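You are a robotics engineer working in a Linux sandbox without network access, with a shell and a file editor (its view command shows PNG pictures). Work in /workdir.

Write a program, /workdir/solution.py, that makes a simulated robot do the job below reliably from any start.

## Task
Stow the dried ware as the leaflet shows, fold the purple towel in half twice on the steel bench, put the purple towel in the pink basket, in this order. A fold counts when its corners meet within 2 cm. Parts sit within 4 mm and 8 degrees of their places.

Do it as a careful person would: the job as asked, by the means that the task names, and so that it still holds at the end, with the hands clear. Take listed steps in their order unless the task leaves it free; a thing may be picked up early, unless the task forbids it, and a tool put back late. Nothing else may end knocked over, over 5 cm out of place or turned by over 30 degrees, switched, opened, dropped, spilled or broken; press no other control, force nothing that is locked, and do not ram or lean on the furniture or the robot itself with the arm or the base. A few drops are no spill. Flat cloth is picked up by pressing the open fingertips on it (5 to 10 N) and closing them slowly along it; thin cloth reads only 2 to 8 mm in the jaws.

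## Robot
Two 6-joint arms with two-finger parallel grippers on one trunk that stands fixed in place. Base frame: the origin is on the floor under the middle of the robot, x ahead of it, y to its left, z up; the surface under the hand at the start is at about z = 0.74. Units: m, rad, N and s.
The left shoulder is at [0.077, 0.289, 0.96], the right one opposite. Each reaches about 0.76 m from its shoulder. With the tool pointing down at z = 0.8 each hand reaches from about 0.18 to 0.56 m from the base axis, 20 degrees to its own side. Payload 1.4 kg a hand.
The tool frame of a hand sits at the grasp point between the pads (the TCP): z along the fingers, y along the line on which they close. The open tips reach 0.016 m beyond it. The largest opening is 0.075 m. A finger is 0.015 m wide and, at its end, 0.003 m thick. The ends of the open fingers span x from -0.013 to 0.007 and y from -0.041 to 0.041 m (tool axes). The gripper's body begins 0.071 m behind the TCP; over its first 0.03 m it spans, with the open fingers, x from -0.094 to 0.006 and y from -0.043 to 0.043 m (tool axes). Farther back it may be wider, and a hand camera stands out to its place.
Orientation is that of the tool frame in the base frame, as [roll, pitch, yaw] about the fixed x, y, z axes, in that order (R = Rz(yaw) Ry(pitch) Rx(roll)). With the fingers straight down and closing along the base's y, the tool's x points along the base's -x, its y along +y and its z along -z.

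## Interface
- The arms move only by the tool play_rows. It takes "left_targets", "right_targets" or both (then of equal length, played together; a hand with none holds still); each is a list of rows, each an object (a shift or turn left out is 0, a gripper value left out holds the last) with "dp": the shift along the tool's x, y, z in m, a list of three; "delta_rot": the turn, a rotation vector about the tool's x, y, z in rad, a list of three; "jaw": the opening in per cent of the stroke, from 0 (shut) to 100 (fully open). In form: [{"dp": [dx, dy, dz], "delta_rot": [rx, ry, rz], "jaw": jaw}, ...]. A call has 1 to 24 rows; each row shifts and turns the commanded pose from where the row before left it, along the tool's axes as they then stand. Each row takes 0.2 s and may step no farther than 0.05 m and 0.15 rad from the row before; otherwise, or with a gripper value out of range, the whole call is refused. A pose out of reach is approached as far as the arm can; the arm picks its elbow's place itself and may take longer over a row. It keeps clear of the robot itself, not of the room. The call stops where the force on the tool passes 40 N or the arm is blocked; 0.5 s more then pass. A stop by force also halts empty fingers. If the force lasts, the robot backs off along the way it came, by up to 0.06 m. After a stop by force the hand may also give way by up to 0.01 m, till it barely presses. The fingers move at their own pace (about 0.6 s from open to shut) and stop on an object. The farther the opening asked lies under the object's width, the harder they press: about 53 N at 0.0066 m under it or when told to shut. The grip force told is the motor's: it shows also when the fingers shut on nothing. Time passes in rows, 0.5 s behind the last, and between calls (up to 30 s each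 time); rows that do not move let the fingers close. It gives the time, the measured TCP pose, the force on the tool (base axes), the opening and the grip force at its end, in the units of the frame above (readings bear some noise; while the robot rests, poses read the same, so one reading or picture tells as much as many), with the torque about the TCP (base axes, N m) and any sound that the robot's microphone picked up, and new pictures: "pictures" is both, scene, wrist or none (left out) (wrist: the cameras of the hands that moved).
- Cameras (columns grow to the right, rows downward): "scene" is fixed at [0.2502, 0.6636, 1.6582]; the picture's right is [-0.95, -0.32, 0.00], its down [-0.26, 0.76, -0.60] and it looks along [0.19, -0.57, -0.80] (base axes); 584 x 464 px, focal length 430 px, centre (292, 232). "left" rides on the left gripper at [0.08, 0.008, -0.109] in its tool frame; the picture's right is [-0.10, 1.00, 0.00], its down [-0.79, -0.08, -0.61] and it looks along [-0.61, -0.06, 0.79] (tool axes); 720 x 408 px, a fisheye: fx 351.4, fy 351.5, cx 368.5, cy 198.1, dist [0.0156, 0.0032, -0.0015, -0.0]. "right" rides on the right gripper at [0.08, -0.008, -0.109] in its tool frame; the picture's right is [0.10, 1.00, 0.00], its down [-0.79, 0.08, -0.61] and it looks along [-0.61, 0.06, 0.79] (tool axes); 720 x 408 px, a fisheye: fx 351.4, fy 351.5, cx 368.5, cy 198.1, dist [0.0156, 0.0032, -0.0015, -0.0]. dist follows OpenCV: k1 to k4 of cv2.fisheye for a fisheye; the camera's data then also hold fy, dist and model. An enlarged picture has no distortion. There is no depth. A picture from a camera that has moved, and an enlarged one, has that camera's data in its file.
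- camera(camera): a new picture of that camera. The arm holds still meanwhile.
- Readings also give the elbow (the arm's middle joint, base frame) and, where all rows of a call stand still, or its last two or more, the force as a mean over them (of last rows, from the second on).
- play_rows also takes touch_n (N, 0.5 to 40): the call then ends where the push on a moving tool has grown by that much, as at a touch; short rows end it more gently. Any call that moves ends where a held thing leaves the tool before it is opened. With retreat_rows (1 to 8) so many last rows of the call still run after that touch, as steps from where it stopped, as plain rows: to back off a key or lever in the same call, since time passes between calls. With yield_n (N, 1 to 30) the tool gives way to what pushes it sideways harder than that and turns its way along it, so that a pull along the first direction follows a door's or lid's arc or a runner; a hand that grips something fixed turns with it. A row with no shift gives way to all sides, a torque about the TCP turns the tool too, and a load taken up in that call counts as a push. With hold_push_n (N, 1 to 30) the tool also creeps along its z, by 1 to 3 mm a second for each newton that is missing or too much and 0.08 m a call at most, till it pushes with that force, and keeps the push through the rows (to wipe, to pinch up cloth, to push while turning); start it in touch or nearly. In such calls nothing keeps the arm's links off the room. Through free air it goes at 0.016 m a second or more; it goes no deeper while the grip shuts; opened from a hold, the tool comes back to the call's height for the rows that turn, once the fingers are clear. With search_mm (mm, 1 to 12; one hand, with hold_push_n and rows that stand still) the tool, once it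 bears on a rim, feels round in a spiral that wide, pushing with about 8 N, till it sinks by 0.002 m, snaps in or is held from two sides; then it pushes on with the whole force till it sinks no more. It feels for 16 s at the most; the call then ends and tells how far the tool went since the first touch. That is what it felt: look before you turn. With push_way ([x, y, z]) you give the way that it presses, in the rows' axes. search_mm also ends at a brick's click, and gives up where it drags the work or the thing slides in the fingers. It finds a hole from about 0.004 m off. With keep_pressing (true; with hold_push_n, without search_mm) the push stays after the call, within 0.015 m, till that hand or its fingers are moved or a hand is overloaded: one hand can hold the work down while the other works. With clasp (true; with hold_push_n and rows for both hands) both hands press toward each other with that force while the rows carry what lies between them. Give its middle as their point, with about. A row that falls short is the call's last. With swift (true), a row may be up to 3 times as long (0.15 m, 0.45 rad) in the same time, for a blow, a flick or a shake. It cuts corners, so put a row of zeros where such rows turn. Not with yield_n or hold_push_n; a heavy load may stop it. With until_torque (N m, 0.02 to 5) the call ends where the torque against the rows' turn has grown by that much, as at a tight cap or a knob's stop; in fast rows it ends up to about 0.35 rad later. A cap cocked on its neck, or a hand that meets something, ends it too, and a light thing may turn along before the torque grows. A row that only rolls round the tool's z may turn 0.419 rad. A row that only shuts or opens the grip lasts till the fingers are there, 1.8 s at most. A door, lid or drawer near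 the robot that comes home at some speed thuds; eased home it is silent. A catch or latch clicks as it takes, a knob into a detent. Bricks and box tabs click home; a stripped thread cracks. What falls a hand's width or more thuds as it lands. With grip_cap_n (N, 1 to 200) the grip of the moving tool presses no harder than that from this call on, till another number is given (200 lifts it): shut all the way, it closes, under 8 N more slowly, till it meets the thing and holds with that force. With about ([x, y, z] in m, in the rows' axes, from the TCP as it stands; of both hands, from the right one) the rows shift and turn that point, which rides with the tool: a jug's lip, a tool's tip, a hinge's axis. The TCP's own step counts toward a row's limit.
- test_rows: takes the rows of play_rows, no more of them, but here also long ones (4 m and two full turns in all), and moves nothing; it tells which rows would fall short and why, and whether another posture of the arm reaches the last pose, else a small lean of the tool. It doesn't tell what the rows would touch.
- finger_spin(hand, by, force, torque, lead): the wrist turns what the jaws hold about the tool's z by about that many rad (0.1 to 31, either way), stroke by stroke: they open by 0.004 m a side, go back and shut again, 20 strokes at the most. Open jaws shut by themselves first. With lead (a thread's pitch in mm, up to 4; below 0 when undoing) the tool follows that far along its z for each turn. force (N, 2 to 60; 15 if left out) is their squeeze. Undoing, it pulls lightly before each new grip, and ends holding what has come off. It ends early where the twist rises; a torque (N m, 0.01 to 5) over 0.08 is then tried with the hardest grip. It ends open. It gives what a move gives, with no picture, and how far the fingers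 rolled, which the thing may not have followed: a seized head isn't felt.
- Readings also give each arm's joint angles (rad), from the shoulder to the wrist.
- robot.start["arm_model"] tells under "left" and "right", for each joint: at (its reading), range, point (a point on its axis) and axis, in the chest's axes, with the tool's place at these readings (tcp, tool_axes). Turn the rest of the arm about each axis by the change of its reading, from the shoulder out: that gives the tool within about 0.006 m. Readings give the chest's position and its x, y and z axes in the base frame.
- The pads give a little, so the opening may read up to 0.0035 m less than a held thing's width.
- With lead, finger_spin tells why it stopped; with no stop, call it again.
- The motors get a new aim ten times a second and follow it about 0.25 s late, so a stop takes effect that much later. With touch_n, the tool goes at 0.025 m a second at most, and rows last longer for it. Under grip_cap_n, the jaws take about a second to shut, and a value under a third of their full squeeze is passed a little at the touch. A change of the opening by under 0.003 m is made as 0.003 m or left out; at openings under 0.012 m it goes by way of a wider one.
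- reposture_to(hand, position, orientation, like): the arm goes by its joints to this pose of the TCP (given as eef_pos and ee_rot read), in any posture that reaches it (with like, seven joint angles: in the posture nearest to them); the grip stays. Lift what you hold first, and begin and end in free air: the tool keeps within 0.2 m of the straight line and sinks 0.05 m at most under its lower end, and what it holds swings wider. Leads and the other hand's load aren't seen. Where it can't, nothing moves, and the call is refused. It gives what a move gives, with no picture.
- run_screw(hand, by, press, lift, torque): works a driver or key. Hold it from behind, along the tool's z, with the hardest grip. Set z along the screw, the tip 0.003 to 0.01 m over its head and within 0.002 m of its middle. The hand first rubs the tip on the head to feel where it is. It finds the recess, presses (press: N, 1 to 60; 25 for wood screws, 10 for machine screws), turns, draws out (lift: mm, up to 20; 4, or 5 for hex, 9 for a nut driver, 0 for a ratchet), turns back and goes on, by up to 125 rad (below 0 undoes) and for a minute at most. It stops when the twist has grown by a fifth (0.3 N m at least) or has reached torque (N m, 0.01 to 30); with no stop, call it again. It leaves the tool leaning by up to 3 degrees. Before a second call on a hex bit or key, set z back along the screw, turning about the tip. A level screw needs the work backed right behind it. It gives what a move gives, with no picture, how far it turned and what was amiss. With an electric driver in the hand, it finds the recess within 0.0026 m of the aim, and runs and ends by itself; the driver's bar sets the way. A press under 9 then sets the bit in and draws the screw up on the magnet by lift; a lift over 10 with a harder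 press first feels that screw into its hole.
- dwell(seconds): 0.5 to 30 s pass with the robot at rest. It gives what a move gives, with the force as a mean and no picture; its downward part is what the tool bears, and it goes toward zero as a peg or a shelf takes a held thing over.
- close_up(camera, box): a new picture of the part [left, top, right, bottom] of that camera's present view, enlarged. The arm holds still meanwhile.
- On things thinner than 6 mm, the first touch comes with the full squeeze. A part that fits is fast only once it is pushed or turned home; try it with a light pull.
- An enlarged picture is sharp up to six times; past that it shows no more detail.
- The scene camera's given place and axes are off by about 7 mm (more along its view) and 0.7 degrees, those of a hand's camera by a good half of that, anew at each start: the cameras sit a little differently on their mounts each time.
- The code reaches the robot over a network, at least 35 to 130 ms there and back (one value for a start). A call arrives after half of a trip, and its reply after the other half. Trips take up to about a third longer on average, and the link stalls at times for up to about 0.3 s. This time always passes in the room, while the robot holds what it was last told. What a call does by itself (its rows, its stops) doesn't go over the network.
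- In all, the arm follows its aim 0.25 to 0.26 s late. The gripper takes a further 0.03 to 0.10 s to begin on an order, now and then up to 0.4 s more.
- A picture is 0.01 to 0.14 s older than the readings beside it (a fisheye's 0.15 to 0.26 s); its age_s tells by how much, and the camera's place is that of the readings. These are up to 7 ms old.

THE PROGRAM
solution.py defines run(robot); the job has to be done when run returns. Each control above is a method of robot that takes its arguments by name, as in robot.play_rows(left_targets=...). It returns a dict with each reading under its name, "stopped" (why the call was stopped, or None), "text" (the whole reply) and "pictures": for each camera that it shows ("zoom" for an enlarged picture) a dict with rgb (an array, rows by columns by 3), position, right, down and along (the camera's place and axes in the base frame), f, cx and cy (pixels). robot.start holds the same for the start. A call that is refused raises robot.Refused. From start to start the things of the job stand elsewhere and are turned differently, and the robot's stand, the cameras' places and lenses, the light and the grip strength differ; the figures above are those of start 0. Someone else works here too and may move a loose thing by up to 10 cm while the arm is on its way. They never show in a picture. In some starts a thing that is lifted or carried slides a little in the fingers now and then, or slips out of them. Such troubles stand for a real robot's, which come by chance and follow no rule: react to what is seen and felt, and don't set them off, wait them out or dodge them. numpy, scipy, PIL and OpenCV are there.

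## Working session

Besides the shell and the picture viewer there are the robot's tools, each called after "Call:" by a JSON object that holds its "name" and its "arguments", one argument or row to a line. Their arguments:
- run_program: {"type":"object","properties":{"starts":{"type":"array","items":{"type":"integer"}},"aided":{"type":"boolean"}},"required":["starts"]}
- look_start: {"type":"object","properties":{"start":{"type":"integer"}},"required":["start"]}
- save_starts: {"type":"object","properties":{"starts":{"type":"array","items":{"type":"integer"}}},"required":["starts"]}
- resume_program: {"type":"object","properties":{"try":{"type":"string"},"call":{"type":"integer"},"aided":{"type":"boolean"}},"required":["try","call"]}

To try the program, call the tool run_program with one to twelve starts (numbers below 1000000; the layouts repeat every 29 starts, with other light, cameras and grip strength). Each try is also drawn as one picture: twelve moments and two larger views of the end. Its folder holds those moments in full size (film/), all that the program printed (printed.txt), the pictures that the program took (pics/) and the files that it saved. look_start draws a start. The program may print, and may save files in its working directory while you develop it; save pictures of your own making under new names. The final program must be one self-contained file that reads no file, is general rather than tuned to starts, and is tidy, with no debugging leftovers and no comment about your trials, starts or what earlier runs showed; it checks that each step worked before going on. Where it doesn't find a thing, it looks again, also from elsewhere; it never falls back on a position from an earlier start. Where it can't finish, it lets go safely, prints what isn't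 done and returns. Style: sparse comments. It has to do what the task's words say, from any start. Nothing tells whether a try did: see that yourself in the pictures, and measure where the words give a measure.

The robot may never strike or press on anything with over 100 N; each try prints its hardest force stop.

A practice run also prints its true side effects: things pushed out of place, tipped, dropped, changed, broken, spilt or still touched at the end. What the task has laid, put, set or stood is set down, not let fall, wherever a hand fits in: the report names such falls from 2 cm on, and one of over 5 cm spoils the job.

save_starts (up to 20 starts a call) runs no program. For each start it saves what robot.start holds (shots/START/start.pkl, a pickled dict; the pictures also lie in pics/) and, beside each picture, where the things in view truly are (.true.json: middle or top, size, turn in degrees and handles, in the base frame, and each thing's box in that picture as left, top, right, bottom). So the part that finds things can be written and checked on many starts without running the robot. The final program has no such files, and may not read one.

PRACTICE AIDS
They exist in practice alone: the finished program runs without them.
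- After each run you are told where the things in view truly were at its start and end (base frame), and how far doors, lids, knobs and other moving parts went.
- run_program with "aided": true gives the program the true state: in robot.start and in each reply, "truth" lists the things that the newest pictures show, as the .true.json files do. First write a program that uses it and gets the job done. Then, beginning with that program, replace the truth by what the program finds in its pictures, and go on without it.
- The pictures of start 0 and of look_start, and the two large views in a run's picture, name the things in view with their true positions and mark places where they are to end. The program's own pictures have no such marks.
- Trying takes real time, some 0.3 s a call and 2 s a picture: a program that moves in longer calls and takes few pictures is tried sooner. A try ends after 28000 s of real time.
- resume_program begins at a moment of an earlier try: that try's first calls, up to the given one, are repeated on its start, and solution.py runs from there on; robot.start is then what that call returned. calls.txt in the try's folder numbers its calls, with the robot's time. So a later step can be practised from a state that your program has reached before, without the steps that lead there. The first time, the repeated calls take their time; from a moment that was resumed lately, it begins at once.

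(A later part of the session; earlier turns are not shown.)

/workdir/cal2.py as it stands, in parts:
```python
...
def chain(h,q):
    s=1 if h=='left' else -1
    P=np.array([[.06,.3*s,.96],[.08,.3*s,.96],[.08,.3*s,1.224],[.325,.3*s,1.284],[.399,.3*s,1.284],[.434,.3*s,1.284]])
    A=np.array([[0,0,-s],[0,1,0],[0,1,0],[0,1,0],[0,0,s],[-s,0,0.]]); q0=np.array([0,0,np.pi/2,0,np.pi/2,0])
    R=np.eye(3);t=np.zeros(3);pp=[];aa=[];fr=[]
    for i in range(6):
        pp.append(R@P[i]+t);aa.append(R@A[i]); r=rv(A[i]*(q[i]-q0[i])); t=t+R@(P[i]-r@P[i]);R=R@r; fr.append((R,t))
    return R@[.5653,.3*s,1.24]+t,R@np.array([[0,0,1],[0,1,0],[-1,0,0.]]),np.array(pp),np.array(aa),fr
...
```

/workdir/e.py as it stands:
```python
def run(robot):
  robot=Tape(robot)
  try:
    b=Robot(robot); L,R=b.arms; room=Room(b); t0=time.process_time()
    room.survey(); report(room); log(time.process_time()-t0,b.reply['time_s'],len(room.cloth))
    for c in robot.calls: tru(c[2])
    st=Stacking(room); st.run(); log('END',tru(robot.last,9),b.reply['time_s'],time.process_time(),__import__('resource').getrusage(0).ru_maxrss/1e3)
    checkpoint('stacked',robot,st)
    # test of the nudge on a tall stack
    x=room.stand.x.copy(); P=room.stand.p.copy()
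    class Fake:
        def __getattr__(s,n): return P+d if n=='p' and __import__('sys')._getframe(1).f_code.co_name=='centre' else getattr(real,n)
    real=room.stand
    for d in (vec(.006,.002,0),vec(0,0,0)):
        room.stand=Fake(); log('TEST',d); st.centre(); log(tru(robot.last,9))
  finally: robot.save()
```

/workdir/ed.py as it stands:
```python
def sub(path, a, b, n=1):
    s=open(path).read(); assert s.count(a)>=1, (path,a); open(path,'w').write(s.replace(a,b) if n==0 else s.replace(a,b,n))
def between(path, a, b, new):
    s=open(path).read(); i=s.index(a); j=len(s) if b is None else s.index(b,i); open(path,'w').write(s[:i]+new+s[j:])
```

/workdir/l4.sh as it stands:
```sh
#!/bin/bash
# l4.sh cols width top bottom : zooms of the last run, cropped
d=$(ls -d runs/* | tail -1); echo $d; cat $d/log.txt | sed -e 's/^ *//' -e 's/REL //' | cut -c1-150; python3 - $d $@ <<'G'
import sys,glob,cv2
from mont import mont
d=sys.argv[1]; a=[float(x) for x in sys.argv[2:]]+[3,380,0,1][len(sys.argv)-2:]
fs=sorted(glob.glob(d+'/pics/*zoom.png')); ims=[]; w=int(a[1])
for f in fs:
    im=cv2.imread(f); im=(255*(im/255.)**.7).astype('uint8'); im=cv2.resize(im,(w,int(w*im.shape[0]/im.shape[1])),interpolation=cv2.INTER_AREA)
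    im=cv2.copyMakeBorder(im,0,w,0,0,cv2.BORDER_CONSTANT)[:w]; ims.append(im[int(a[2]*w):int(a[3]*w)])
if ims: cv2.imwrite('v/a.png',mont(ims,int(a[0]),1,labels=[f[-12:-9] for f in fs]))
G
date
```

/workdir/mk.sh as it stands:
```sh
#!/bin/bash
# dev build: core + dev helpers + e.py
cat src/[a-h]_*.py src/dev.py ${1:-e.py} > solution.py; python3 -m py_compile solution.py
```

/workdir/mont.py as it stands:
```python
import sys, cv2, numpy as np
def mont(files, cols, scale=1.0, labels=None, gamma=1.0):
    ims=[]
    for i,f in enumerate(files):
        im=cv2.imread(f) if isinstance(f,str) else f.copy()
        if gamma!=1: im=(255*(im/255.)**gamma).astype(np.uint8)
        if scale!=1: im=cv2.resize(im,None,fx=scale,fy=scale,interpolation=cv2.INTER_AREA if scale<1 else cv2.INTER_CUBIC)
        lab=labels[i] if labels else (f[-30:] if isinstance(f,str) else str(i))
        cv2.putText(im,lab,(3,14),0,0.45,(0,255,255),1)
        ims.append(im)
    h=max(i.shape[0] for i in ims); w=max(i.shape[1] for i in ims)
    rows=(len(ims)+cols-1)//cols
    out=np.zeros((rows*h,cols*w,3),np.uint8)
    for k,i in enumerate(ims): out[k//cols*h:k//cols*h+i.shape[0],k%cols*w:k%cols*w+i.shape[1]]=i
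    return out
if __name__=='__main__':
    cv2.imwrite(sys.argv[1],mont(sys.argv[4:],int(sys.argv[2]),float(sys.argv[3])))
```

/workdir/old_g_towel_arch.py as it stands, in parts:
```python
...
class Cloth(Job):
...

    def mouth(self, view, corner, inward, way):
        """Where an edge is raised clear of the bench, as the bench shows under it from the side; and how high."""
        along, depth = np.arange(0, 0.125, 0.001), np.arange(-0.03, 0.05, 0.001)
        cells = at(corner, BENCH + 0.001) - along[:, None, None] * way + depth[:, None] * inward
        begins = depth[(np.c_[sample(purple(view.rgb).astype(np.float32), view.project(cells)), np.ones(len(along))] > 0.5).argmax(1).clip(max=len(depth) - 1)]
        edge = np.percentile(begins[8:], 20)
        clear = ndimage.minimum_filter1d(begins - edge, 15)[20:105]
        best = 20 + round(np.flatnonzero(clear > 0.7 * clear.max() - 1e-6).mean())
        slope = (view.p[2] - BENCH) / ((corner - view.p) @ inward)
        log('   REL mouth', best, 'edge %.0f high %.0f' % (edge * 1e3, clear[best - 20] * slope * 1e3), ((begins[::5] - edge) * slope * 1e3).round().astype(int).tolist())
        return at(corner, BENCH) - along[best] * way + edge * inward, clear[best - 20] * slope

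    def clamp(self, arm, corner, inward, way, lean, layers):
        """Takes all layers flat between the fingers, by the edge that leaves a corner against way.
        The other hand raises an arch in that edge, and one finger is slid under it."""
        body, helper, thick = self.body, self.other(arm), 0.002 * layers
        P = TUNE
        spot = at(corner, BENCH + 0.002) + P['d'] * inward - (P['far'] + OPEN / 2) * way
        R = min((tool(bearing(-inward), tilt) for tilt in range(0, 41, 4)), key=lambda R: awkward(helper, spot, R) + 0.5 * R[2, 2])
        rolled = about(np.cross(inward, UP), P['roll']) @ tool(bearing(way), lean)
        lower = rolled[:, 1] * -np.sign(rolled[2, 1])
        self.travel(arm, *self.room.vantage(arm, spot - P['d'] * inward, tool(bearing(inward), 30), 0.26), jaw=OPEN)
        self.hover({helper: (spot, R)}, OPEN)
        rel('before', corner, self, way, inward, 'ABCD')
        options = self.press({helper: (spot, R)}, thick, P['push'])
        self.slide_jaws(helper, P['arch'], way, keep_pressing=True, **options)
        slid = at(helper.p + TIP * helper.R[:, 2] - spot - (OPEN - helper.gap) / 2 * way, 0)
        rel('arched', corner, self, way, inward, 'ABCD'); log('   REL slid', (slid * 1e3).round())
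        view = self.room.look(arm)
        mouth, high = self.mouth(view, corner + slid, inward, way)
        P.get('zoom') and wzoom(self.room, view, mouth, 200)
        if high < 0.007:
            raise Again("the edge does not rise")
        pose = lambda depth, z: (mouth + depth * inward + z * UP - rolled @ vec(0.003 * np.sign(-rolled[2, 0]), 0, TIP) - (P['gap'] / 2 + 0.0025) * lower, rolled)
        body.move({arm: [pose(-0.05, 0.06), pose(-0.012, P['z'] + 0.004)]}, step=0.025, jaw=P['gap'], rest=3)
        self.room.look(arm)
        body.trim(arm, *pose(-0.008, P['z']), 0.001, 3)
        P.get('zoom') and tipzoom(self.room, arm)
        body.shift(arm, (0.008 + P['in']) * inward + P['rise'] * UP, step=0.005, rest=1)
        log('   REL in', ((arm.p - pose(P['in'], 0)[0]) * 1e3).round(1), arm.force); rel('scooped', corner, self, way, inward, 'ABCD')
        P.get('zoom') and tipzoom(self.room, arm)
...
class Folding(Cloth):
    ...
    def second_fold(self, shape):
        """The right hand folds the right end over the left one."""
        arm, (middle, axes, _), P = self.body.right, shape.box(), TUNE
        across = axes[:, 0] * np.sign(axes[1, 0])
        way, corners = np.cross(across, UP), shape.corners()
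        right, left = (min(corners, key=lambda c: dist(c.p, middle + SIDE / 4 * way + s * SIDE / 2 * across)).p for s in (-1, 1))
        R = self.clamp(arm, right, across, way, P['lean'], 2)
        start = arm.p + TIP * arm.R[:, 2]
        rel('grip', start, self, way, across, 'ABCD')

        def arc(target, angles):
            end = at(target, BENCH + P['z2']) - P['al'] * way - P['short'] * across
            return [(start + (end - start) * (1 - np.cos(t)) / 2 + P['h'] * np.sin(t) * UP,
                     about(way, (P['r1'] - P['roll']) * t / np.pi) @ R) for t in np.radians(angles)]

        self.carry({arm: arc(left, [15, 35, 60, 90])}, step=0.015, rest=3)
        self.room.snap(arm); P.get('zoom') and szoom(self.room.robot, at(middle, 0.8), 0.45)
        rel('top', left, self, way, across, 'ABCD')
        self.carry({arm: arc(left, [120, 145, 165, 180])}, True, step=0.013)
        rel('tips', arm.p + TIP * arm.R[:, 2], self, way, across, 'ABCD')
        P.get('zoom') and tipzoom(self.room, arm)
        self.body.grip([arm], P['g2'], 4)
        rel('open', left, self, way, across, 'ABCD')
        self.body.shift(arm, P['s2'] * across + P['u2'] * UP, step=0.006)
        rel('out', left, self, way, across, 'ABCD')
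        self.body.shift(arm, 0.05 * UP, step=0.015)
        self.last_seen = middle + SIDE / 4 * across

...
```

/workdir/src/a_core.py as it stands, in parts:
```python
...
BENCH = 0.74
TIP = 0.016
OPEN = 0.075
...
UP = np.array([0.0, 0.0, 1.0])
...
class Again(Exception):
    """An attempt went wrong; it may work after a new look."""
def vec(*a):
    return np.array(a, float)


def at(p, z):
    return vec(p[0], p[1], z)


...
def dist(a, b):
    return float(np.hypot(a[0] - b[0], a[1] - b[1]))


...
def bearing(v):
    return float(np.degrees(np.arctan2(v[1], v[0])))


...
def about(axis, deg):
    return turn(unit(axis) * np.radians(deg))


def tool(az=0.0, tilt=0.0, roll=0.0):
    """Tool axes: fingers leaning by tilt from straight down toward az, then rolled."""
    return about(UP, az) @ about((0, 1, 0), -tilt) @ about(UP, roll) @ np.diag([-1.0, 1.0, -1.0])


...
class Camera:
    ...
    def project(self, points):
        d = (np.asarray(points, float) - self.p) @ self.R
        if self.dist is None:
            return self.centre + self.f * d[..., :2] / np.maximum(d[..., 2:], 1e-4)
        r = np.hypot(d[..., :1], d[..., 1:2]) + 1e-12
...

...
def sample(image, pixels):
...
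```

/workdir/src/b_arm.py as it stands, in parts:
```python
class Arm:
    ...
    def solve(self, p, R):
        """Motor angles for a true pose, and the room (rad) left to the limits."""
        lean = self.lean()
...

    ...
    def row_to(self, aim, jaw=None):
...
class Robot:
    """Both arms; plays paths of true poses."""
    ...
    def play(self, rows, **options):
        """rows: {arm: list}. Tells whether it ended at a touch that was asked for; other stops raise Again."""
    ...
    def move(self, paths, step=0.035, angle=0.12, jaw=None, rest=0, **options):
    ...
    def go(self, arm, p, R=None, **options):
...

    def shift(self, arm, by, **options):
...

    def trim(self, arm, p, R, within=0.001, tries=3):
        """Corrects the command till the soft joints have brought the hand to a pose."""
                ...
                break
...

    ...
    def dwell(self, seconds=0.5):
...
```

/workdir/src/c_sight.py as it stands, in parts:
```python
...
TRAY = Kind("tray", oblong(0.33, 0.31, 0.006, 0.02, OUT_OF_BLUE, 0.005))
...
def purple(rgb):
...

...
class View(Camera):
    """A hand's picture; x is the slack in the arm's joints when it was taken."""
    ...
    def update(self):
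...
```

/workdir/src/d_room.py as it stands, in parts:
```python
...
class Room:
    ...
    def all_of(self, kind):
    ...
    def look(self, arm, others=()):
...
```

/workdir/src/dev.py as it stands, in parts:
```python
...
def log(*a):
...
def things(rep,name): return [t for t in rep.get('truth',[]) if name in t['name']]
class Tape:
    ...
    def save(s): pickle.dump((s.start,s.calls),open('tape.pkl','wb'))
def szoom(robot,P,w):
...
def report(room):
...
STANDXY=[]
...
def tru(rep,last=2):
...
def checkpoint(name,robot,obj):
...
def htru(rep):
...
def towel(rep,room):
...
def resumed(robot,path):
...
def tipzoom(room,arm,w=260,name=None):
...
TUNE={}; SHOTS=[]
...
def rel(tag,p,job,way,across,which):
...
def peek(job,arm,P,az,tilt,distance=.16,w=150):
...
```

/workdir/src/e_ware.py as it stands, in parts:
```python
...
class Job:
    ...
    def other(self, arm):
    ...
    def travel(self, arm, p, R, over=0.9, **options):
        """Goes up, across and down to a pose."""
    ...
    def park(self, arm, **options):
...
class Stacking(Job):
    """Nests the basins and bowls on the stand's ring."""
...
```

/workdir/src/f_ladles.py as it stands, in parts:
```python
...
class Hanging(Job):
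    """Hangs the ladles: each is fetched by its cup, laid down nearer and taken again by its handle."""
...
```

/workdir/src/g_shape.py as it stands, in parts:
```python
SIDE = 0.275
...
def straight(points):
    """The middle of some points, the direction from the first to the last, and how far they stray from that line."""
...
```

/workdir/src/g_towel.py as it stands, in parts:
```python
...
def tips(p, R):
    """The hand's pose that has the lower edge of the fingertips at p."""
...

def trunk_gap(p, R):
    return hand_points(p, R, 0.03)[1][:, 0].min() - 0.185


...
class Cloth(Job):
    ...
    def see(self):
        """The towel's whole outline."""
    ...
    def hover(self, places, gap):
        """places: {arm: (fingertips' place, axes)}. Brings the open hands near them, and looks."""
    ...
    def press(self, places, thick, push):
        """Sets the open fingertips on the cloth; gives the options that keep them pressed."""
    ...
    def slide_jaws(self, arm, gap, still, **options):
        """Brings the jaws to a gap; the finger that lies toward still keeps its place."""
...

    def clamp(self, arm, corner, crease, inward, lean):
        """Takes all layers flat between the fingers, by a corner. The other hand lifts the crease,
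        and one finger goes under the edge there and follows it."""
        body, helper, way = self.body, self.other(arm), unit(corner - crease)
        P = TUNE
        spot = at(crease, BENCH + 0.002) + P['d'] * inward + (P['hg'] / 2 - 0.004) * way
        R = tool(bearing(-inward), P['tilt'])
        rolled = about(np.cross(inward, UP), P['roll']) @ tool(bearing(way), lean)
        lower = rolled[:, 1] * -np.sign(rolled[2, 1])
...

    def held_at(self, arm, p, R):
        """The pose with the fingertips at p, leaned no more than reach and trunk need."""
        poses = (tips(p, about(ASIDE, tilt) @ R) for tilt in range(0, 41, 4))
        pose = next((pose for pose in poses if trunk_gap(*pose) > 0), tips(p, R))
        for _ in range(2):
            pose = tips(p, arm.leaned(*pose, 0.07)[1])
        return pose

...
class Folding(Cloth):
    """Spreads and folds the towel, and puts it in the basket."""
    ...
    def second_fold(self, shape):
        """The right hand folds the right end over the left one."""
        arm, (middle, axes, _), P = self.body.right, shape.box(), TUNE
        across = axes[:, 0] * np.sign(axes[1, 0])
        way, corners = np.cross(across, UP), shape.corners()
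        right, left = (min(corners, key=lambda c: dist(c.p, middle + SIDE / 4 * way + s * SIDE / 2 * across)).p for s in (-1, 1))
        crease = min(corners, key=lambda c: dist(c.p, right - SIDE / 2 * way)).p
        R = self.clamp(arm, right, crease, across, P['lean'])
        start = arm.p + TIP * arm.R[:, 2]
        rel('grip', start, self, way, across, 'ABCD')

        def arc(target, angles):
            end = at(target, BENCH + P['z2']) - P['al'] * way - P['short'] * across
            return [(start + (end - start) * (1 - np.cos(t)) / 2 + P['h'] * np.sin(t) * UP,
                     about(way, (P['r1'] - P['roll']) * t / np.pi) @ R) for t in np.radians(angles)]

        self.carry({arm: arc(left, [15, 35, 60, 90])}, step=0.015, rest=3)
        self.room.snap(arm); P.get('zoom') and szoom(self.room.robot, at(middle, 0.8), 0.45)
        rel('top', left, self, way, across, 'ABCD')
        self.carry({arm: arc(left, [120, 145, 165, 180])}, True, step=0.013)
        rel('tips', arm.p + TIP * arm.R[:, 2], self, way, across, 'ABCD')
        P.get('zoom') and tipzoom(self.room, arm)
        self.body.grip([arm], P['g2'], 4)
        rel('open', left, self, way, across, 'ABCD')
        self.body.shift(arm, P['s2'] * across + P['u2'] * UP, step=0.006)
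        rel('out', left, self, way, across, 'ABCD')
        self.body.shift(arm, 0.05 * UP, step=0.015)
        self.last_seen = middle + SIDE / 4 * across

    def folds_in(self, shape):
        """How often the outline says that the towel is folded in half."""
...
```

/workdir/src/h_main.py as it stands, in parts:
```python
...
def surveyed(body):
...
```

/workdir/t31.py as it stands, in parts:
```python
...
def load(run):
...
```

View /workdir/v/a.png

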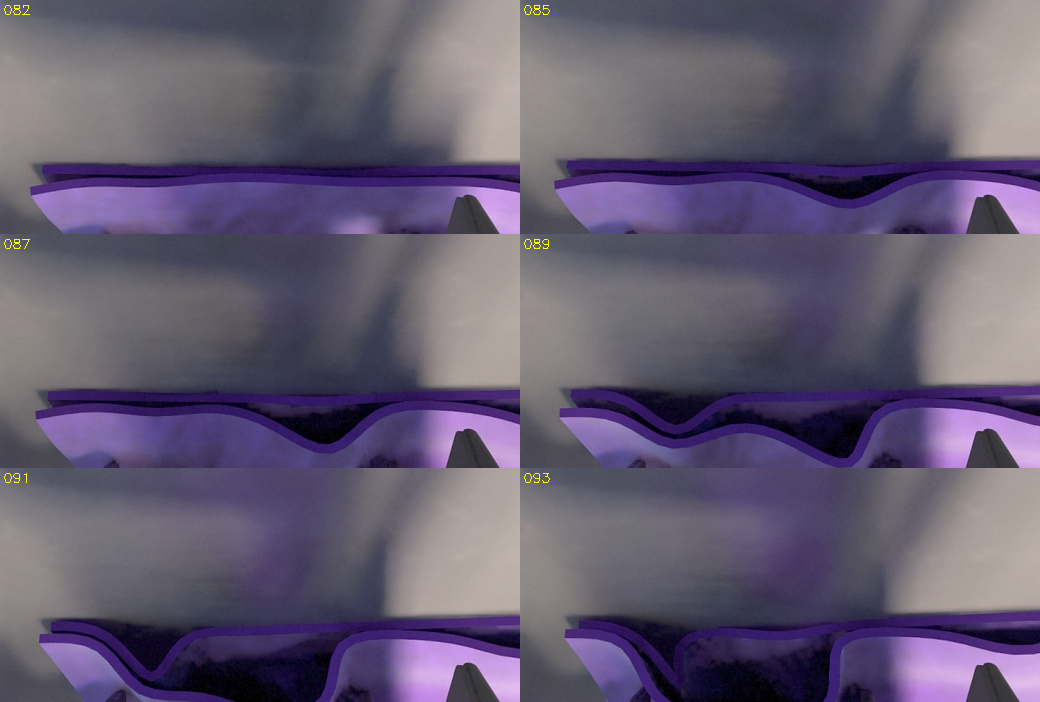

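```bash
cd /workdir; python3 - <<'F'
import cv2,numpy as np
for n in ('089','091'):
    im=cv2.imread('runs/056_start14/pics/%s_zoom.png'%n)[...,::-1].astype(int)
    for x in (60,205,400,680):
        col=im[380:500:4,x]
        print(n,x,' '.join('%d/%d/%d'%tuple(c) for c in col[2:26]))
F
grep -n "def purple" -A8 src/c_sight.py; grep -n "class View" -A42 src/c_sight.py; grep -n "def vantage" -A14 src/d_room.py; grep -n "def enlarge\|close_up" src/[a-h]*.py; grep -n "def finger_outline" -A16 src/c_sight.py
```

```text
089 60 89/85/87 70/67/74 48/50/60 49/47/59 64/63/68 75/71/75 78/74/77 79/75/76 81/72/96 48/21/93 49/22/94 40/12/82 130/94/178 127/101/162 79/74/79 79/75/79 79/74/77 76/74/78 72/70/74 68/67/72 59/58/65 55/54/61 48/47/55 49/48/56
089 205 40/41/49 34/32/42 28/26/35 7/6/17 12/9/23 7/6/18 4/1/13 4/2/13 1/0/12 4/1/14 5/1/15 4/2/14 3/0/10 3/0/20 25/8/62 24/8/62 22/7/58 0/0/10 2/0/10 29/10/74 32/14/77 31/13/77 71/60/119 71/64/123
089 400 28/27/48 26/25/45 26/23/46 28/13/72 31/14/76 29/13/76 38/25/71 36/25/66 35/24/65 34/23/63 28/19/56 22/14/41 9/6/28 4/4/22 4/2/22 1/0/12 2/0/11 3/1/14 3/1/15 4/3/16 3/1/15 15/5/46 27/10/75 26/11/72
089 680 87/78/84 45/20/81 47/20/91 48/22/92 63/41/100 49/34/78 27/17/51 15/6/32 5/2/16 50/23/92 48/19/90 50/18/91 153/106/194 172/116/212 174/120/211 173/118/208 176/122/210 180/125/216 182/129/218 182/131/214 183/134/214 188/138/216 194/146/215 199/149/222
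091 60 70/67/75 46/47/57 48/48/59 67/66/72 80/76/79 93/87/97 44/19/90 47/19/89 43/15/85 127/94/172 130/95/175 76/67/87 81/78/81 82/77/81 83/79/82 80/77/80 84/79/84 76/73/77 74/71/74 69/66/73 60/61/67 55/55/62 51/51/60 46/45/54
091 205 39/38/47 31/31/39 25/24/33 10/6/20 10/10/22 5/2/14 3/1/15 6/4/16 6/3/16 5/2/17 2/0/12 2/0/12 3/0/13 1/0/10 3/2/14 5/3/14 3/1/14 4/2/15 18/7/46 23/7/57 21/6/55 22/7/54 0/0/7 0/0/3
091 400 29/29/53 28/25/51 21/13/51 28/12/75 30/13/75 27/10/70 35/24/65 36/26/66 36/26/65 28/18/53 23/14/44 12/6/32 12/5/31 12/7/32 5/3/24 3/1/14 1/0/16 5/3/23 8/4/26 7/2/26 7/2/27 6/2/28 7/3/27 4/0/23
091 680 48/19/89 48/20/92 50/22/96 49/30/80 41/25/70 32/22/55 10/4/27 6/3/19 2/2/10 54/28/94 51/20/96 50/21/95 104/65/144 180/126/216 179/124/218 187/130/228 188/129/225 184/129/217 185/132/213 186/133/213 191/140/221 200/149/226 205/156/227 207/160/226
143:def purple(rgb):
144-    r, g, b = np.moveaxis(cv2.GaussianBlur(rgb, (0, 0), 1).astype(np.float32) + 4, -1, 0)
145-    return cv2.morphologyEx(((r > 1.2 * g) & (b > 1.5 * g) & (b > 1.1 * r)).astype(np.uint8), cv2.MORPH_OPEN, np.ones((3, 3))) > 0
146-
147-
148-def grid(*ranges):
149-    """All mixes of up to six ranges (half width, step) as rows of shift and turn."""
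150-    axes = [np.arange(-round(r[0] / r[1]), round(r[0] / r[1]) + 1) * r[1] if r else [0.0] for r in ranges]
151-    return np.stack(np.meshgrid(*axes, *[[0.0]] * (6 - len(axes)), indexing="ij"), -1).reshape(-1, 6)
159:class View(Camera):
160-    """A hand's picture; x is the slack in the arm's joints when it was taken."""
161-
162-    SLACK = np.radians([0.12, 0.1, 0.12, 0.2, 0.15, 0.15])
163-
164-    def __init__(self, data, arm):
165-        super().__init__(data)
166-        self.arm, self.q, self.gap = arm, arm.q, arm.gap
167-        self.load = arm.chain.load(self.q, arm.burden)
168-        self.x, self.mean, self.spread = np.zeros(6), np.zeros(6), self.SLACK
169-        self.zoom = self.f[0] / 351
170-        self.grain = max(1.0, self.zoom / 2)
171-        self.image = cv2.GaussianBlur(self.rgb.astype(np.float32), (0, 0), 0.7 * self.grain)
172-        self.marks, self.maps = {}, {}
173-        self.update()
174-        self.mask()
175-
176-    def update(self):
177-        arm = self.arm
178-        frames = arm.chain.frames(self.q + arm.bent(self.load, self.x))
179-        t, R = frames[-1]
180-        self.hand = p, R = arm.placed(t + R @ Chain.TCP_AT, R @ Chain.TCP_AXES)
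181-        mp, mR = arm.camera_in_hand()
182-        self.p, self.R = p + R @ mp, R @ mR
183-        points, axes = arm.placed(np.array([t + r @ c for (t, r), c in zip(frames, Chain.AXIS_AT)]),
184-                                  np.array([r @ a for (_, r), a in zip(frames, arm.chain.axes)]).T)
185-        joints = np.r_[np.cross(points, axes.T).T, axes]
186-        self.twists = np.c_[joints, twists(arm.foot + arm.x[6:9])[:, :5], twists(self.p, R),
187-                            joints[:, 1:4] * self.load[1:4], joints]
188-
189-    def mask(self, margin=4):
190-        """Works out which pixels the gripper leaves clear."""
191-        clear = np.ones(self.rgb.shape[:2], np.uint8)
192-        for hull in [(FINGER_HULL + vec(0, self.gap / 2, 0)) * (1, s, 1) for s in (1, -1)] + [PALM_HULL]:
193-            points = np.concatenate([(hull[:, None] * t + hull * (1 - t)).reshape(-1, 3) for t in (0.25, 0.5, 1)])
194-            pixels = self.project(self.hand[0] + points @ self.hand[1].T).clip(-5000, 5000)
195-            cv2.fillConvexPoly(clear, cv2.convexHull(pixels.astype(np.int32)), 0)
196-        if self.dist is not None:
197-            rows, columns = np.indices(clear.shape)
198-            clear[np.hypot(columns - self.centre[0], rows - self.centre[1]) > 385] = 0
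199-        self.room = cv2.distanceTransform(np.pad(clear, 1), cv2.DIST_L2, 3)[1:-1, 1:-1] / self.zoom - margin
200-
201-    def shed(self):
193:    def vantage(self, arm, target, R, distance=0.3, above=20):
194-        """A hand's pose from which its camera sees the target just over the fingertips."""
195-        ray = vec(-np.sin(np.radians(38 - above)), 0, np.cos(np.radians(38 - above)))
196-        return target - R @ (arm.mount[0] + distance * ray), R
197-
198-    def seek(self, kind, around, span, least, views=None, **search):
199-        """Adds a thing if the pictures so far show it clearly."""
200-        thing, share = self.vote(views or self.views, kind, around, span, **search)
201-        if share < least:
202-            return None
203-        self.things.append(thing)
204-        self.settle()
205-        return thing
206-
207-    def ware_middles(self):
src/dev.py:26:    return robot.close_up(camera='scene',box=[int(u-w/2),int(v-h/2),int(u+w/2),int(v+h/2)])
src/dev.py:29:    return View(room.robot.close_up(camera=view.arm.side,box=[int(u-w/2),int(v-h/2),int(u+w/2),int(v+h/2)])['pictures']['zoom'],view.arm)
src/dev.py:97:    return room.robot.close_up(camera=arm.side,box=[int(u-w/2),int(max(0,v-w/2)),int(u+w/2),int(max(0,v-w/2)+w)])
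src/dev.py:117:    return job.room.robot.close_up(camera=arm.side,box=[int(x-w/2),int(y-h/2),int(x+w/2),int(y+h/2)])
35:def finger_outline(gap):
36-    rows = []
37-    for s in (1, -1):
38-        points = (FINGER + vec(0, gap / 2, 0)) * (1, s, 1)
39-        rows += [line(a, b, BRIGHTER, step=0.003) for a, b in zip(points[::s][:-1], points[::s][1:])]
40-    return np.concatenate(rows)
41-
42-
43-FINGER = np.array([[77, 168, -400], [73, 114, -260], [64, 66, -120], [64, 41, 20], [52, 25, 160], [52, 0, 160],
44-                   [-51, 0, 160], [-153, 0, 60], [-388, 0, -300]]) * 1e-4
45-FINGER_HULL = np.r_[FINGER, np.array([[8, 21, -52], [8, 24, -68], [8, 0, -72], [-60, 0, -68], [-30, 22, -68]]) * 1e-3]
46-PALM_HULL = np.array([[x, y, z] for x in (0.006, -0.1) for y in (-0.052, 0.052) for z in (-0.068, -0.13)])
47-
48-
49-class Kind:
50-    """A sort of thing: its outline about the middle of its foot, the finer one that shows from close by,
51-    and the discs (radius, height) by which it hides others."""
```

```bash
cd /workdir && grep -n "def sharp\|close_up\|def zoom" -B2 -A8 src/d_room.py src/e_ware.py src/f_ladles.py | head -40; python3 - <<'F'
from ed import *
between('src/g_towel.py','    def clamp(self','    def held_at','''    def mouth(self, view, corner, inward, way):
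        """Where the lowest layer's edge arches clear of the bench, seen from the side; and how high."""
        view = View(self.room.robot.close_up(camera=view.arm.side, box=box_round(view, corner - 0.05 * way, 230))["pictures"]["zoom"], view.arm)
        vivid = (view.image[..., 2] - view.image[..., 1]) * purple(view.rgb)
        cloth = (vivid > 0.28 * np.percentile(vivid[vivid > 0], 90)).astype(np.float32)
        along, depth = np.arange(-0.02, 0.12, 0.001), np.arange(-0.04, 0.04, 0.0004)
        cells = at(corner, BENCH) - along[:, None, None] * way + depth[:, None] * inward
        found = sample(cloth, view.project(cells)) > 0.5
        edge = cells[np.arange(len(along)), found.argmax(1)][found.any(1)]
        if len(edge) < 80:
            raise Again("the towel was moved")
        flat = edge[25:]
        for _ in range(4):
            middle, way, _ = straight(flat[::-1])
            inward = np.cross(UP, way) * np.sign(np.cross(UP, way) @ inward)
            flat = edge[10:][(edge[10:] - middle) @ inward < 0.0005]
        rays = edge - view.p
        edge = view.p + rays * ((middle - view.p) @ inward / (rays @ inward))[:, None]
        clear = ndimage.minimum_filter1d(edge[:, 2] - BENCH, 9)[20:-10]
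        best = 20 + clear.argmax()
        log('   REL mouth', best, 'high %.1f' % (clear.max() * 1e3), ((edge[::4, 2] - BENCH) * 1e3).round().astype(int).tolist())
        return at(edge[best], BENCH), clear.max()

    def clamp(self, arm, corner, inward, way, lean, layers):
        """Takes all layers flat between the fingers, by the edge that leaves a corner against way.
        The other hand raises an arch in that edge, and pushes it over one finger."""
        body, helper = self.body, self.other(arm)
        P = TUNE
        spot = at(corner, BENCH + 0.002) + P['d'] * inward - (P['far'] + OPEN / 2) * way
        R = tool(bearing(-inward), P['tilt'])
        self.park(arm)
        self.hover({helper: (spot, R)}, OPEN)
        rel('before', corner, self, way, inward, 'ABCD')
        options = self.press({helper: (spot, R)}, 0.002 * layers, P['push'])
        self.travel(arm, *tips(at(spot - (0.07 + P['d']) * inward, BENCH + 0.035), tool(bearing(inward) - 10, 32)), jaw=OPEN, rest=3)
        view = self.room.look(arm)
        for gap in np.arange(0.066, 0.04, -0.004):
            self.slide_jaws(helper, gap, way, keep_pressing=True, **options)
            mouth, high = self.mouth(view, corner, inward, way)
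            if high > P['high']:
                break
        else:
            raise Again("the edge does not rise")
        rel('arched', mouth, self, way, inward, 'ABCD')
        rolled = lambda roll: about(np.cross(inward, UP), roll) @ tool(bearing(way), lean)
        lower = -np.sign(rolled(45)[2, 1])
        point = lambda gap: vec(0.004, lower * (gap / 2 + 0.002), TIP)
        pose = lambda depth, z, gap=P['gap'], roll=P['roll']: (mouth + depth * inward + z * UP - rolled(roll) @ point(gap), rolled(roll))
        body.move({arm: [pose(-0.04, 0.05), pose(-0.004, 0.008)]}, step=0.025, jaw=P['gap'], rest=3)
        self.room.look(arm)
        body.trim(arm, *pose(-0.004, 0.007), 0.001, 2)
        f0 = arm.force
        body.shift(arm, -P['down'] * UP, step=0.003, rest=1)
        log('   REL down', ((arm.p - pose(0, 0)[0]) @ np.c_[way, inward, UP] * 1e3).round(1), arm.force - f0)
        P.get('zoom') and tipzoom(self.room, arm)
        h0 = helper.p
        body.shift(helper, -P['slide'] * inward, step=0.004, rest=1, keep_pressing=True, **options)
        rel('pushed', mouth, self, way, inward, 'ABCD'); log('   REL helper', ((helper.p - h0) @ np.c_[way, inward, UP] * 1e3).round(1))
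        P.get('zoom') and tipzoom(self.room, arm)
        body.go(arm, *pose(-0.003, P['up']), step=0.004)
        self.slide_jaws(helper, OPEN, way, keep_pressing=True, **options)
        rel('flat', mouth, self, way, inward, 'ABCD')
        P.get('zoom') and tipzoom(self.room, arm)
        body.go(arm, *pose(P['in'], P['z']), step=0.004, rest=1)
        rel('scooped', mouth, self, way, inward, 'ABCD')
        P.get('zoom') and tipzoom(self.room, arm)
        body.shift(helper, 0.04 * UP + 0.03 * inward, step=0.015)
        rows = [arm.row_to(arm.chain.pose(arm.solve(*pose(P['in'], P['z'], gap, P['roll'] + (P['roll2'] - P['roll']) * t))[0]), gap)
                for t, gap in zip(np.linspace(0.1, 1, 10), np.linspace(0.9 * P['gap'], 0, 10))]
        with suppress(Again):
            body.play({arm: rows + [{}]})
        rel('shut', arm.p + TIP * arm.R[:, 2], self, way, inward, 'ABCD'); log('   REL gap %.1f' % (1e3 * arm.gap))
        P.get('zoom') and tipzoom(self.room, arm)
        self.park(helper)
        return rolled(P['roll2'])

''')
sub('src/g_towel.py',"        crease = min(corners, key=lambda c: dist(c.p, right - SIDE / 2 * way)).p\n        R = self.clamp(arm, right, crease, across, P['lean'])\n","        R = self.clamp(arm, right, across, way, P['lean'], 2)\n")
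sub('src/g_towel.py',"(P['r1'] - P['roll'])","(P['r1'] - P['roll2'])")
sub('src/g_towel.py',"; P.get('zoom') and szoom(self.room.robot, at(middle, 0.8), 0.45)","")
sub('src/g_towel.py',"def trunk_gap","""def box_round(view, p, size):
    corner = np.clip(view.project(p) - size / 2, 0, view.size - size).astype(int)
    return [*corner.tolist(), *(corner + size).tolist()]


def trunk_gap""")
F
cat > e6.py <<'F'
F=dict(zoom=1,d=.04,far=.012,tilt=32,high=.0045,roll=58,roll2=45,gap=.05,push=6,down=.009,slide=.012,up=.009,z=.006,lean=30,z2=.024,al=.03,short=.016,h=.095,r1=-30,g2=.025,s2=.03,u2=.01); F['in']=.008
def run(robot):
  robot=Tape(robot); TUNE.update(F)
  try:
    room=resumed(robot,'/workdir/runs/049_start14/room.ck'); b=room.body; job=Folding(room); job.last_seen=vec(.33,-.11,BENCH)
    job.second_fold(job.see()); job.folds_in(job.see())
  except (Again,GiveUp) as e: log('END',e,b.reply['text'][b.reply['text'].find('hand out')-6:][:200])
F
./mk.sh e6.py
```

```text
(no output)
```

Call:
{"name": "resume_program", "arguments": {
  "try": "049_start14",
  "call": 50,
  "aided": true
}}

```text
start 14: the program ran to its end; ended at 168 s after 56 calls; force stops 0; side effects: none; picture: runs/057_start14/film.png
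truly, at the start (base frame, m): ware stand middle [0.595, -0.181, 0.881], turned -90.0 degrees; large nesting basin middle [0.422, -0.632, 0.773], turned -90.0 degrees; small nesting basin middle [0.265, -0.495, 0.77], turned -90.0 degrees; blue-rimmed rice bowl middle [0.35, 0.21, 0.771], turned -90.0 degrees; blue-rimmed rice bowl middle [0.239, 0.311, 0.771], turned -90.0 degrees; blue-rimmed rice bowl middle [0.239, 0.109, 0.771], turned -90.0 degrees; blue-rimmed rice bowl middle [0.461, 0.311, 0.771], turned -90.0 degrees; blue-rimmed rice bowl middle [0.461, 0.109, 0.771], turned -90.0 degrees; blue-rimmed rice bowl middle [0.24, -0.668, 0.771], turned -90.0 degrees; short ladle middle [0.589, -0.576, 0.753], turned -88.0 degrees; short ladle middle [0.646, -0.615, 0.753], turned 92.0 degrees; short ladle middle [0.701, -0.573, 0.753], turned -88.0 degrees; purple towel middle [0.312, -0.188, 0.755], its own corners [[0.365, -0.228, 0.741], [0.337, -0.132, 0.741], [0.228, -0.096, 0.742], [0.27, -0.344, 0.745]], 45% lying open; steel bench top [0.57, -0.38, 0.74], turned -90.0 degrees; ware basket top [0.622, 0.177, 0.744], turned -90.0 degrees; blue draining tray middle [0.35, 0.21, 0.745], turned -90.0 degrees
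truly, at the end (base frame, m): ware stand middle [0.595, -0.181, 0.881], turned -90.0 degrees; large nesting basin middle [0.422, -0.632, 0.773], turned -90.0 degrees; small nesting basin middle [0.265, -0.495, 0.77], turned -90.0 degrees; blue-rimmed rice bowl middle [0.35, 0.21, 0.771], turned -90.0 degrees; blue-rimmed rice bowl middle [0.239, 0.311, 0.771], turned -90.0 degrees; blue-rimmed rice bowl middle [0.239, 0.109, 0.771], turned -90.0 degrees; blue-rimmed rice bowl middle [0.461, 0.311, 0.771], turned -90.0 degrees; blue-rimmed rice bowl middle [0.461, 0.109, 0.771], turned -90.0 degrees; blue-rimmed rice bowl middle [0.24, -0.668, 0.771], turned -90.0 degrees; short ladle middle [0.589, -0.576, 0.753], turned -88.0 degrees; short ladle middle [0.646, -0.615, 0.753], turned 92.0 degrees; short ladle middle [0.701, -0.573, 0.753], turned -88.0 degrees; purple towel middle [0.363, -0.072, 0.748], its own corners [[0.472, -0.163, 0.741], [0.418, 0.006, 0.741], [0.418, 0.007, 0.745], [0.403, 0.037, 0.749]], 37% lying open; steel bench top [0.57, -0.38, 0.74], turned -90.0 degrees; ware basket top [0.622, 0.177, 0.744], turned -90.0 degrees; blue draining tray middle [0.35, 0.21, 0.745], turned -90.0 degrees
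```

```bash
cd /workdir && ./l4.sh 4 330
```

```text
runs/057_start14
91.9 see 391 -253 2 | 396 23 1 | 394 24 12 | 391 -254 11 open 0.52 top 14 gap 0.0 0.0
GAPS AD(0 -1 9) BC(-2 1 11)
before A(0 -1 2) B(-1 275 1) C(-3 276 12) D(0 -2 11)
mouth 81 high 0.7 [6, 5, 0, 0, 0, 0, 0, 0, 0, 0, 0, 1, 0, 1, 1, 1, 1, 1, 1, 0, 1, 1, 0, 0, 0, 0, 0, 0, 0, 0, 0, 0]
mouth 55 high 0.9 [6, 5, 0, 0, 0, 0, 0, 0, 0, 0, 1, 1, 1, 1, 1, 1, 1, 0, 0, 1, 1, 0, 0, 0, 0, 0, 0, 0, 0, 0, 0, 0]
mouth 54 high 1.0 [6, 4, 0, 0, 0, 0, 0, 0, 1, 1, 1, 1, 1, 1, 1, 1, 1, 0, 0, 1, 1, 0, 0, 0, 0, 0, 0, 0, 0, 0, 0, 1]
mouth 53 high 1.8 [6, 4, 0, 0, 0, 0, 0, 1, 1, 1, 1, 2, 2, 2, 2, 1, 1, 0, 1, 1, 1, 1, 0, 0, 0, 0, 0, 0, 0, 0, 2]
mouth 53 high 1.9 [5, 0, 0, 0, 0, 0, 1, 1, 1, 1, 1, 2, 2, 2, 2, 2, 2, 2, 1, 1, 1, 1, 0, 0, 0, 0, 0, 0, 0, 20]
mouth 52 high 2.1 [5, -1, 0, 0, 0, 0, 0, 1, 1, 1, 1, 2, 2, 3, 2, 3, 2, 1, 1, 1, 1, 0, 0, 0, 0, 0, 0, 1, 21]
mouth 26 high 6.3 [4, -1, -1, 0, 2, 5, 8, 7, 5, 4, 2, 2, 3, 2, 2, 1, 1, 1, 0, 0, 0, 0, 0, 0, 0, 0, 0]
arched A(26 -7 2) B(30 268 1) C(28 269 12) D(25 -9 6)
down [ 0.3 -0.8  3.2] [ 0.6 -1.   7. ]
pushed A(28 -13 2) B(31 260 1) C(30 261 12) D(21 -13 4)
helper [  1.6 -10.    0.3]
flat A(40 -22 2) B(33 256 1) C(31 256 12) D(28 -18 9)
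scooped A(40 -22 2) B(33 256 1) C(31 256 12) D(24 -13 4)
shut A(24 -19 2) B(30 257 1) C(29 257 12) D(20 -16 20)
gap 7.0
grip A(25 -20 2) B(30 256 1) C(29 256 12) D(20 -17 20)
top A(10 -296 3) B(9 -19 1) C(7 -19 11) D(7 -145 132)
148.4   carried 459 -164 1 | 405 4 1 | 405 5 4 | 395 21 35 open 0.36 top 36 gap 74.9 2.1
tips A(94 -171 1) B(36 -4 1) C(36 -3 4) D(24 11 33)
open A(67 -187 1) B(9 -20 1) C(9 -20 4) D(-3 5 23)
out A(67 -187 1) B(9 -20 1) C(9 -19 5) D(-6 11 9)
167.8 see 459 -166 1 | 405 3 1 | 405 4 5 | 390 34 9 open 0.37 top 32 gap 0.0 0.0
GAPS BC(0 1 4) BD(-15 31 8) CD(-15 30 4)
box [ 0.3485 -0.0926  0.74  ] 107 0.231085866689682 0.16383512318134308 fill 0.673
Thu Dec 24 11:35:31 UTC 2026
```

View /workdir/v/a.png

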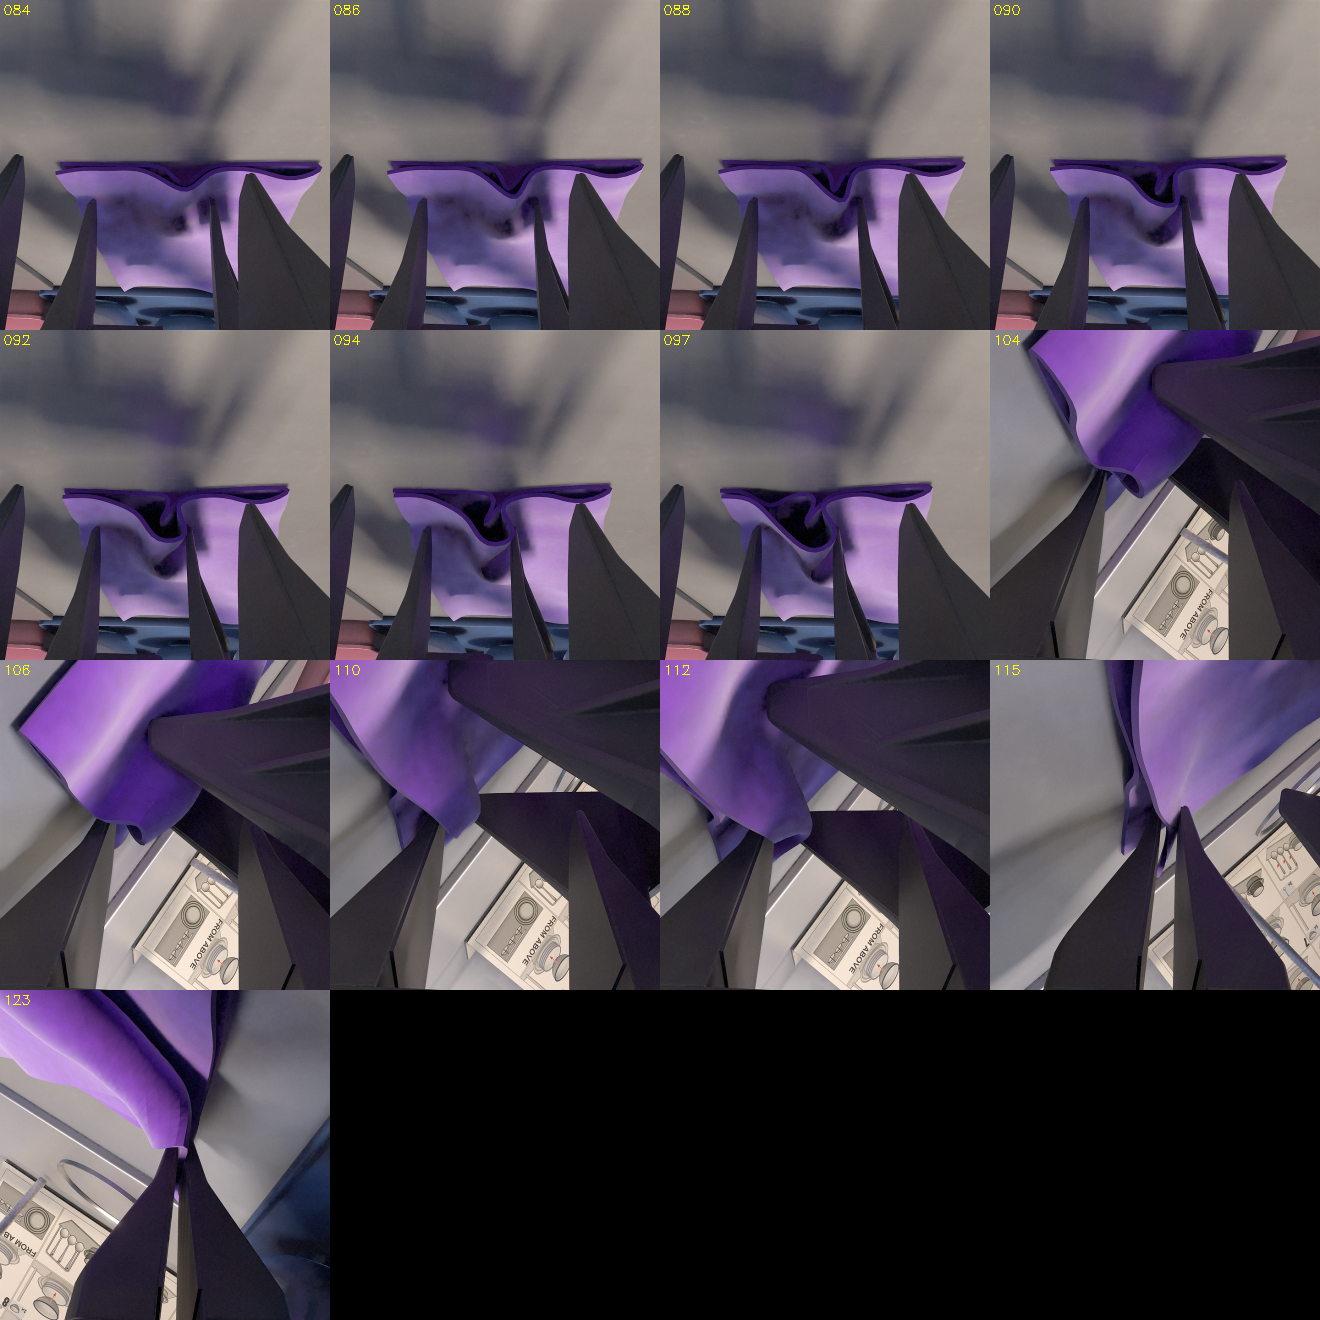

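```bash
cd /workdir
grep -n "TRAY" src/*.py | head -20; sed -n '/^TRAY = /,/^[A-Z]/p' src/c_sight.py; ls runs/050_start4/pics | tail -12; ls runs | grep 050; cat shots/0/*scene*.true.json 2>/dev/null | python3 -c "import sys,json; [print(t) for t in json.load(sys.stdin) if 'tray' in str(t)]" | cut -c1-400; ls shots/0 shots/0/pics
```

```text
src/c_sight.py:66:    return Kind(name, outline, TRAY_FLOOR, ((radius + 0.001, height + 0.001), (0.75 * radius, height / 2), (floor, 0)), detail)
src/c_sight.py:85:TRAY_FLOOR = BENCH + 0.004
src/c_sight.py:86:BOWL = Kind("bowl", circle(0.0582, 0.0525, INTO_BLUE), TRAY_FLOOR, ((0.061, 0.053), (0.053, 0.03), (0.036, 0.008)),
src/c_sight.py:104:LADLE = Kind("ladle", ladle_outline(0.012), TRAY_FLOOR, detail=ladle_outline(0.004), size=(0.037, 0.036))
src/c_sight.py:105:TRAY = Kind("tray", oblong(0.33, 0.31, 0.006, 0.02, OUT_OF_BLUE, 0.005))
src/d_room.py:75:        plates = [(t, vec(0, 0, 0), vec(0.17, 0.16), TRAY_FLOOR) for t in self.all_of(TRAY)]
src/d_room.py:116:            for share, seen in view.spot(BOWL, at(view.p + 0.25 * view.R[:, 2], TRAY_FLOOR), 0.35, LOOSE, self.things,
src/d_room.py:122:                    self.things.append(Thing(BOWL, at(seen.p, TRAY_FLOOR)))
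src/d_room.py:234:            self.seek(TRAY, p, (0.12, 0.12), 0.6, [v for v in self.views if v.arm is arm], step=0.008, turns=(0.2, 0.05))
src/f_ladles.py:27:    probe, found = Thing(CUP, at(around, TRAY_FLOOR)), []
src/f_ladles.py:42:            score[np.linalg.norm(probe.p + trials[:, :3] - at(ladle.p, TRAY_FLOOR), axis=1) < 0.045] = 0
TRAY = Kind("tray", oblong(0.33, 0.31, 0.006, 0.02, OUT_OF_BLUE, 0.005))
ON_BENCH, ROUND = vec(0.1, 0.1, 0.0005, 1e-5, 1e-5, 0.3), vec(0.1, 0.1, 0.0005, 1e-5, 1e-5, 1e-5)
050_start29
050_start30
050_start31
050_start34
050_start35
050_start36
050_start38
050_start41
shots/0:
pics
start.pkl

shots/0/pics:
000_left.json
000_left.png
000_left.true.json
000_right.json
000_right.png
000_right.true.json
000_scene.json
000_scene.png
000_scene.true.jsonls: cannot access 'runs/050_start4/pics': No such file or directory
Traceback (most recent call last):
  File "<string>", line 1, in <module>
    import sys,json; [print(t) for t in json.load(sys.stdin) if 'tray' in str(t)]
                                        ~~~~~~~~~^^^^^^^^^^^
json.decoder.JSONDecodeError: Expecting value: line 1 column 1 (char 0)
```

```bash
cd /workdir && cat > e7.py <<'F'
def run(robot):
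  robot=Tape(robot); T0=time.time()
  try:
    b=Robot(robot); room=surveyed(b); report(room)
    for c in robot.calls: tru(c[2]); towel(c[2],room)
    room.sxy=STANDXY[0]
    st=Stacking(room); st.run(); log('END1',tru(robot.last,9),b.reply['time_s'],time.time()-T0)
    h=Hanging(room); h.run(); log('END2',htru(robot.last),b.reply['time_s'],time.time()-T0)
    job=Folding(room); job.park(b.right); job.park(b.left); b.dwell(); checkpoint('room',robot,room)
    T={tuple(np.round(t['centre'],2)):t for c in robot.calls for t in things(c[2],'tray')}
    log('END3',[(((t.p-room.stand.p)*1e3).round(1),round(bearing(t.R[:,0]),1)) for t in room.all_of(TRAY)],[(((vec(*t['centre'])-room.sxy)*1e3).round(1),t['yaw'],t['size']) for t in T.values()])
    peek(job,b.left,room.stand.point(-.3,.105,.008),0,35,.14,120)
  except (Again,GiveUp) as e: log('END',e,b.reply['text'][b.reply['text'].find('hand out')-6:][:200])
  finally: log('wall',time.time()-T0,'cpu',time.process_time()); robot.save()
F
./mk.sh e7.py
```

```text
(no output)
```

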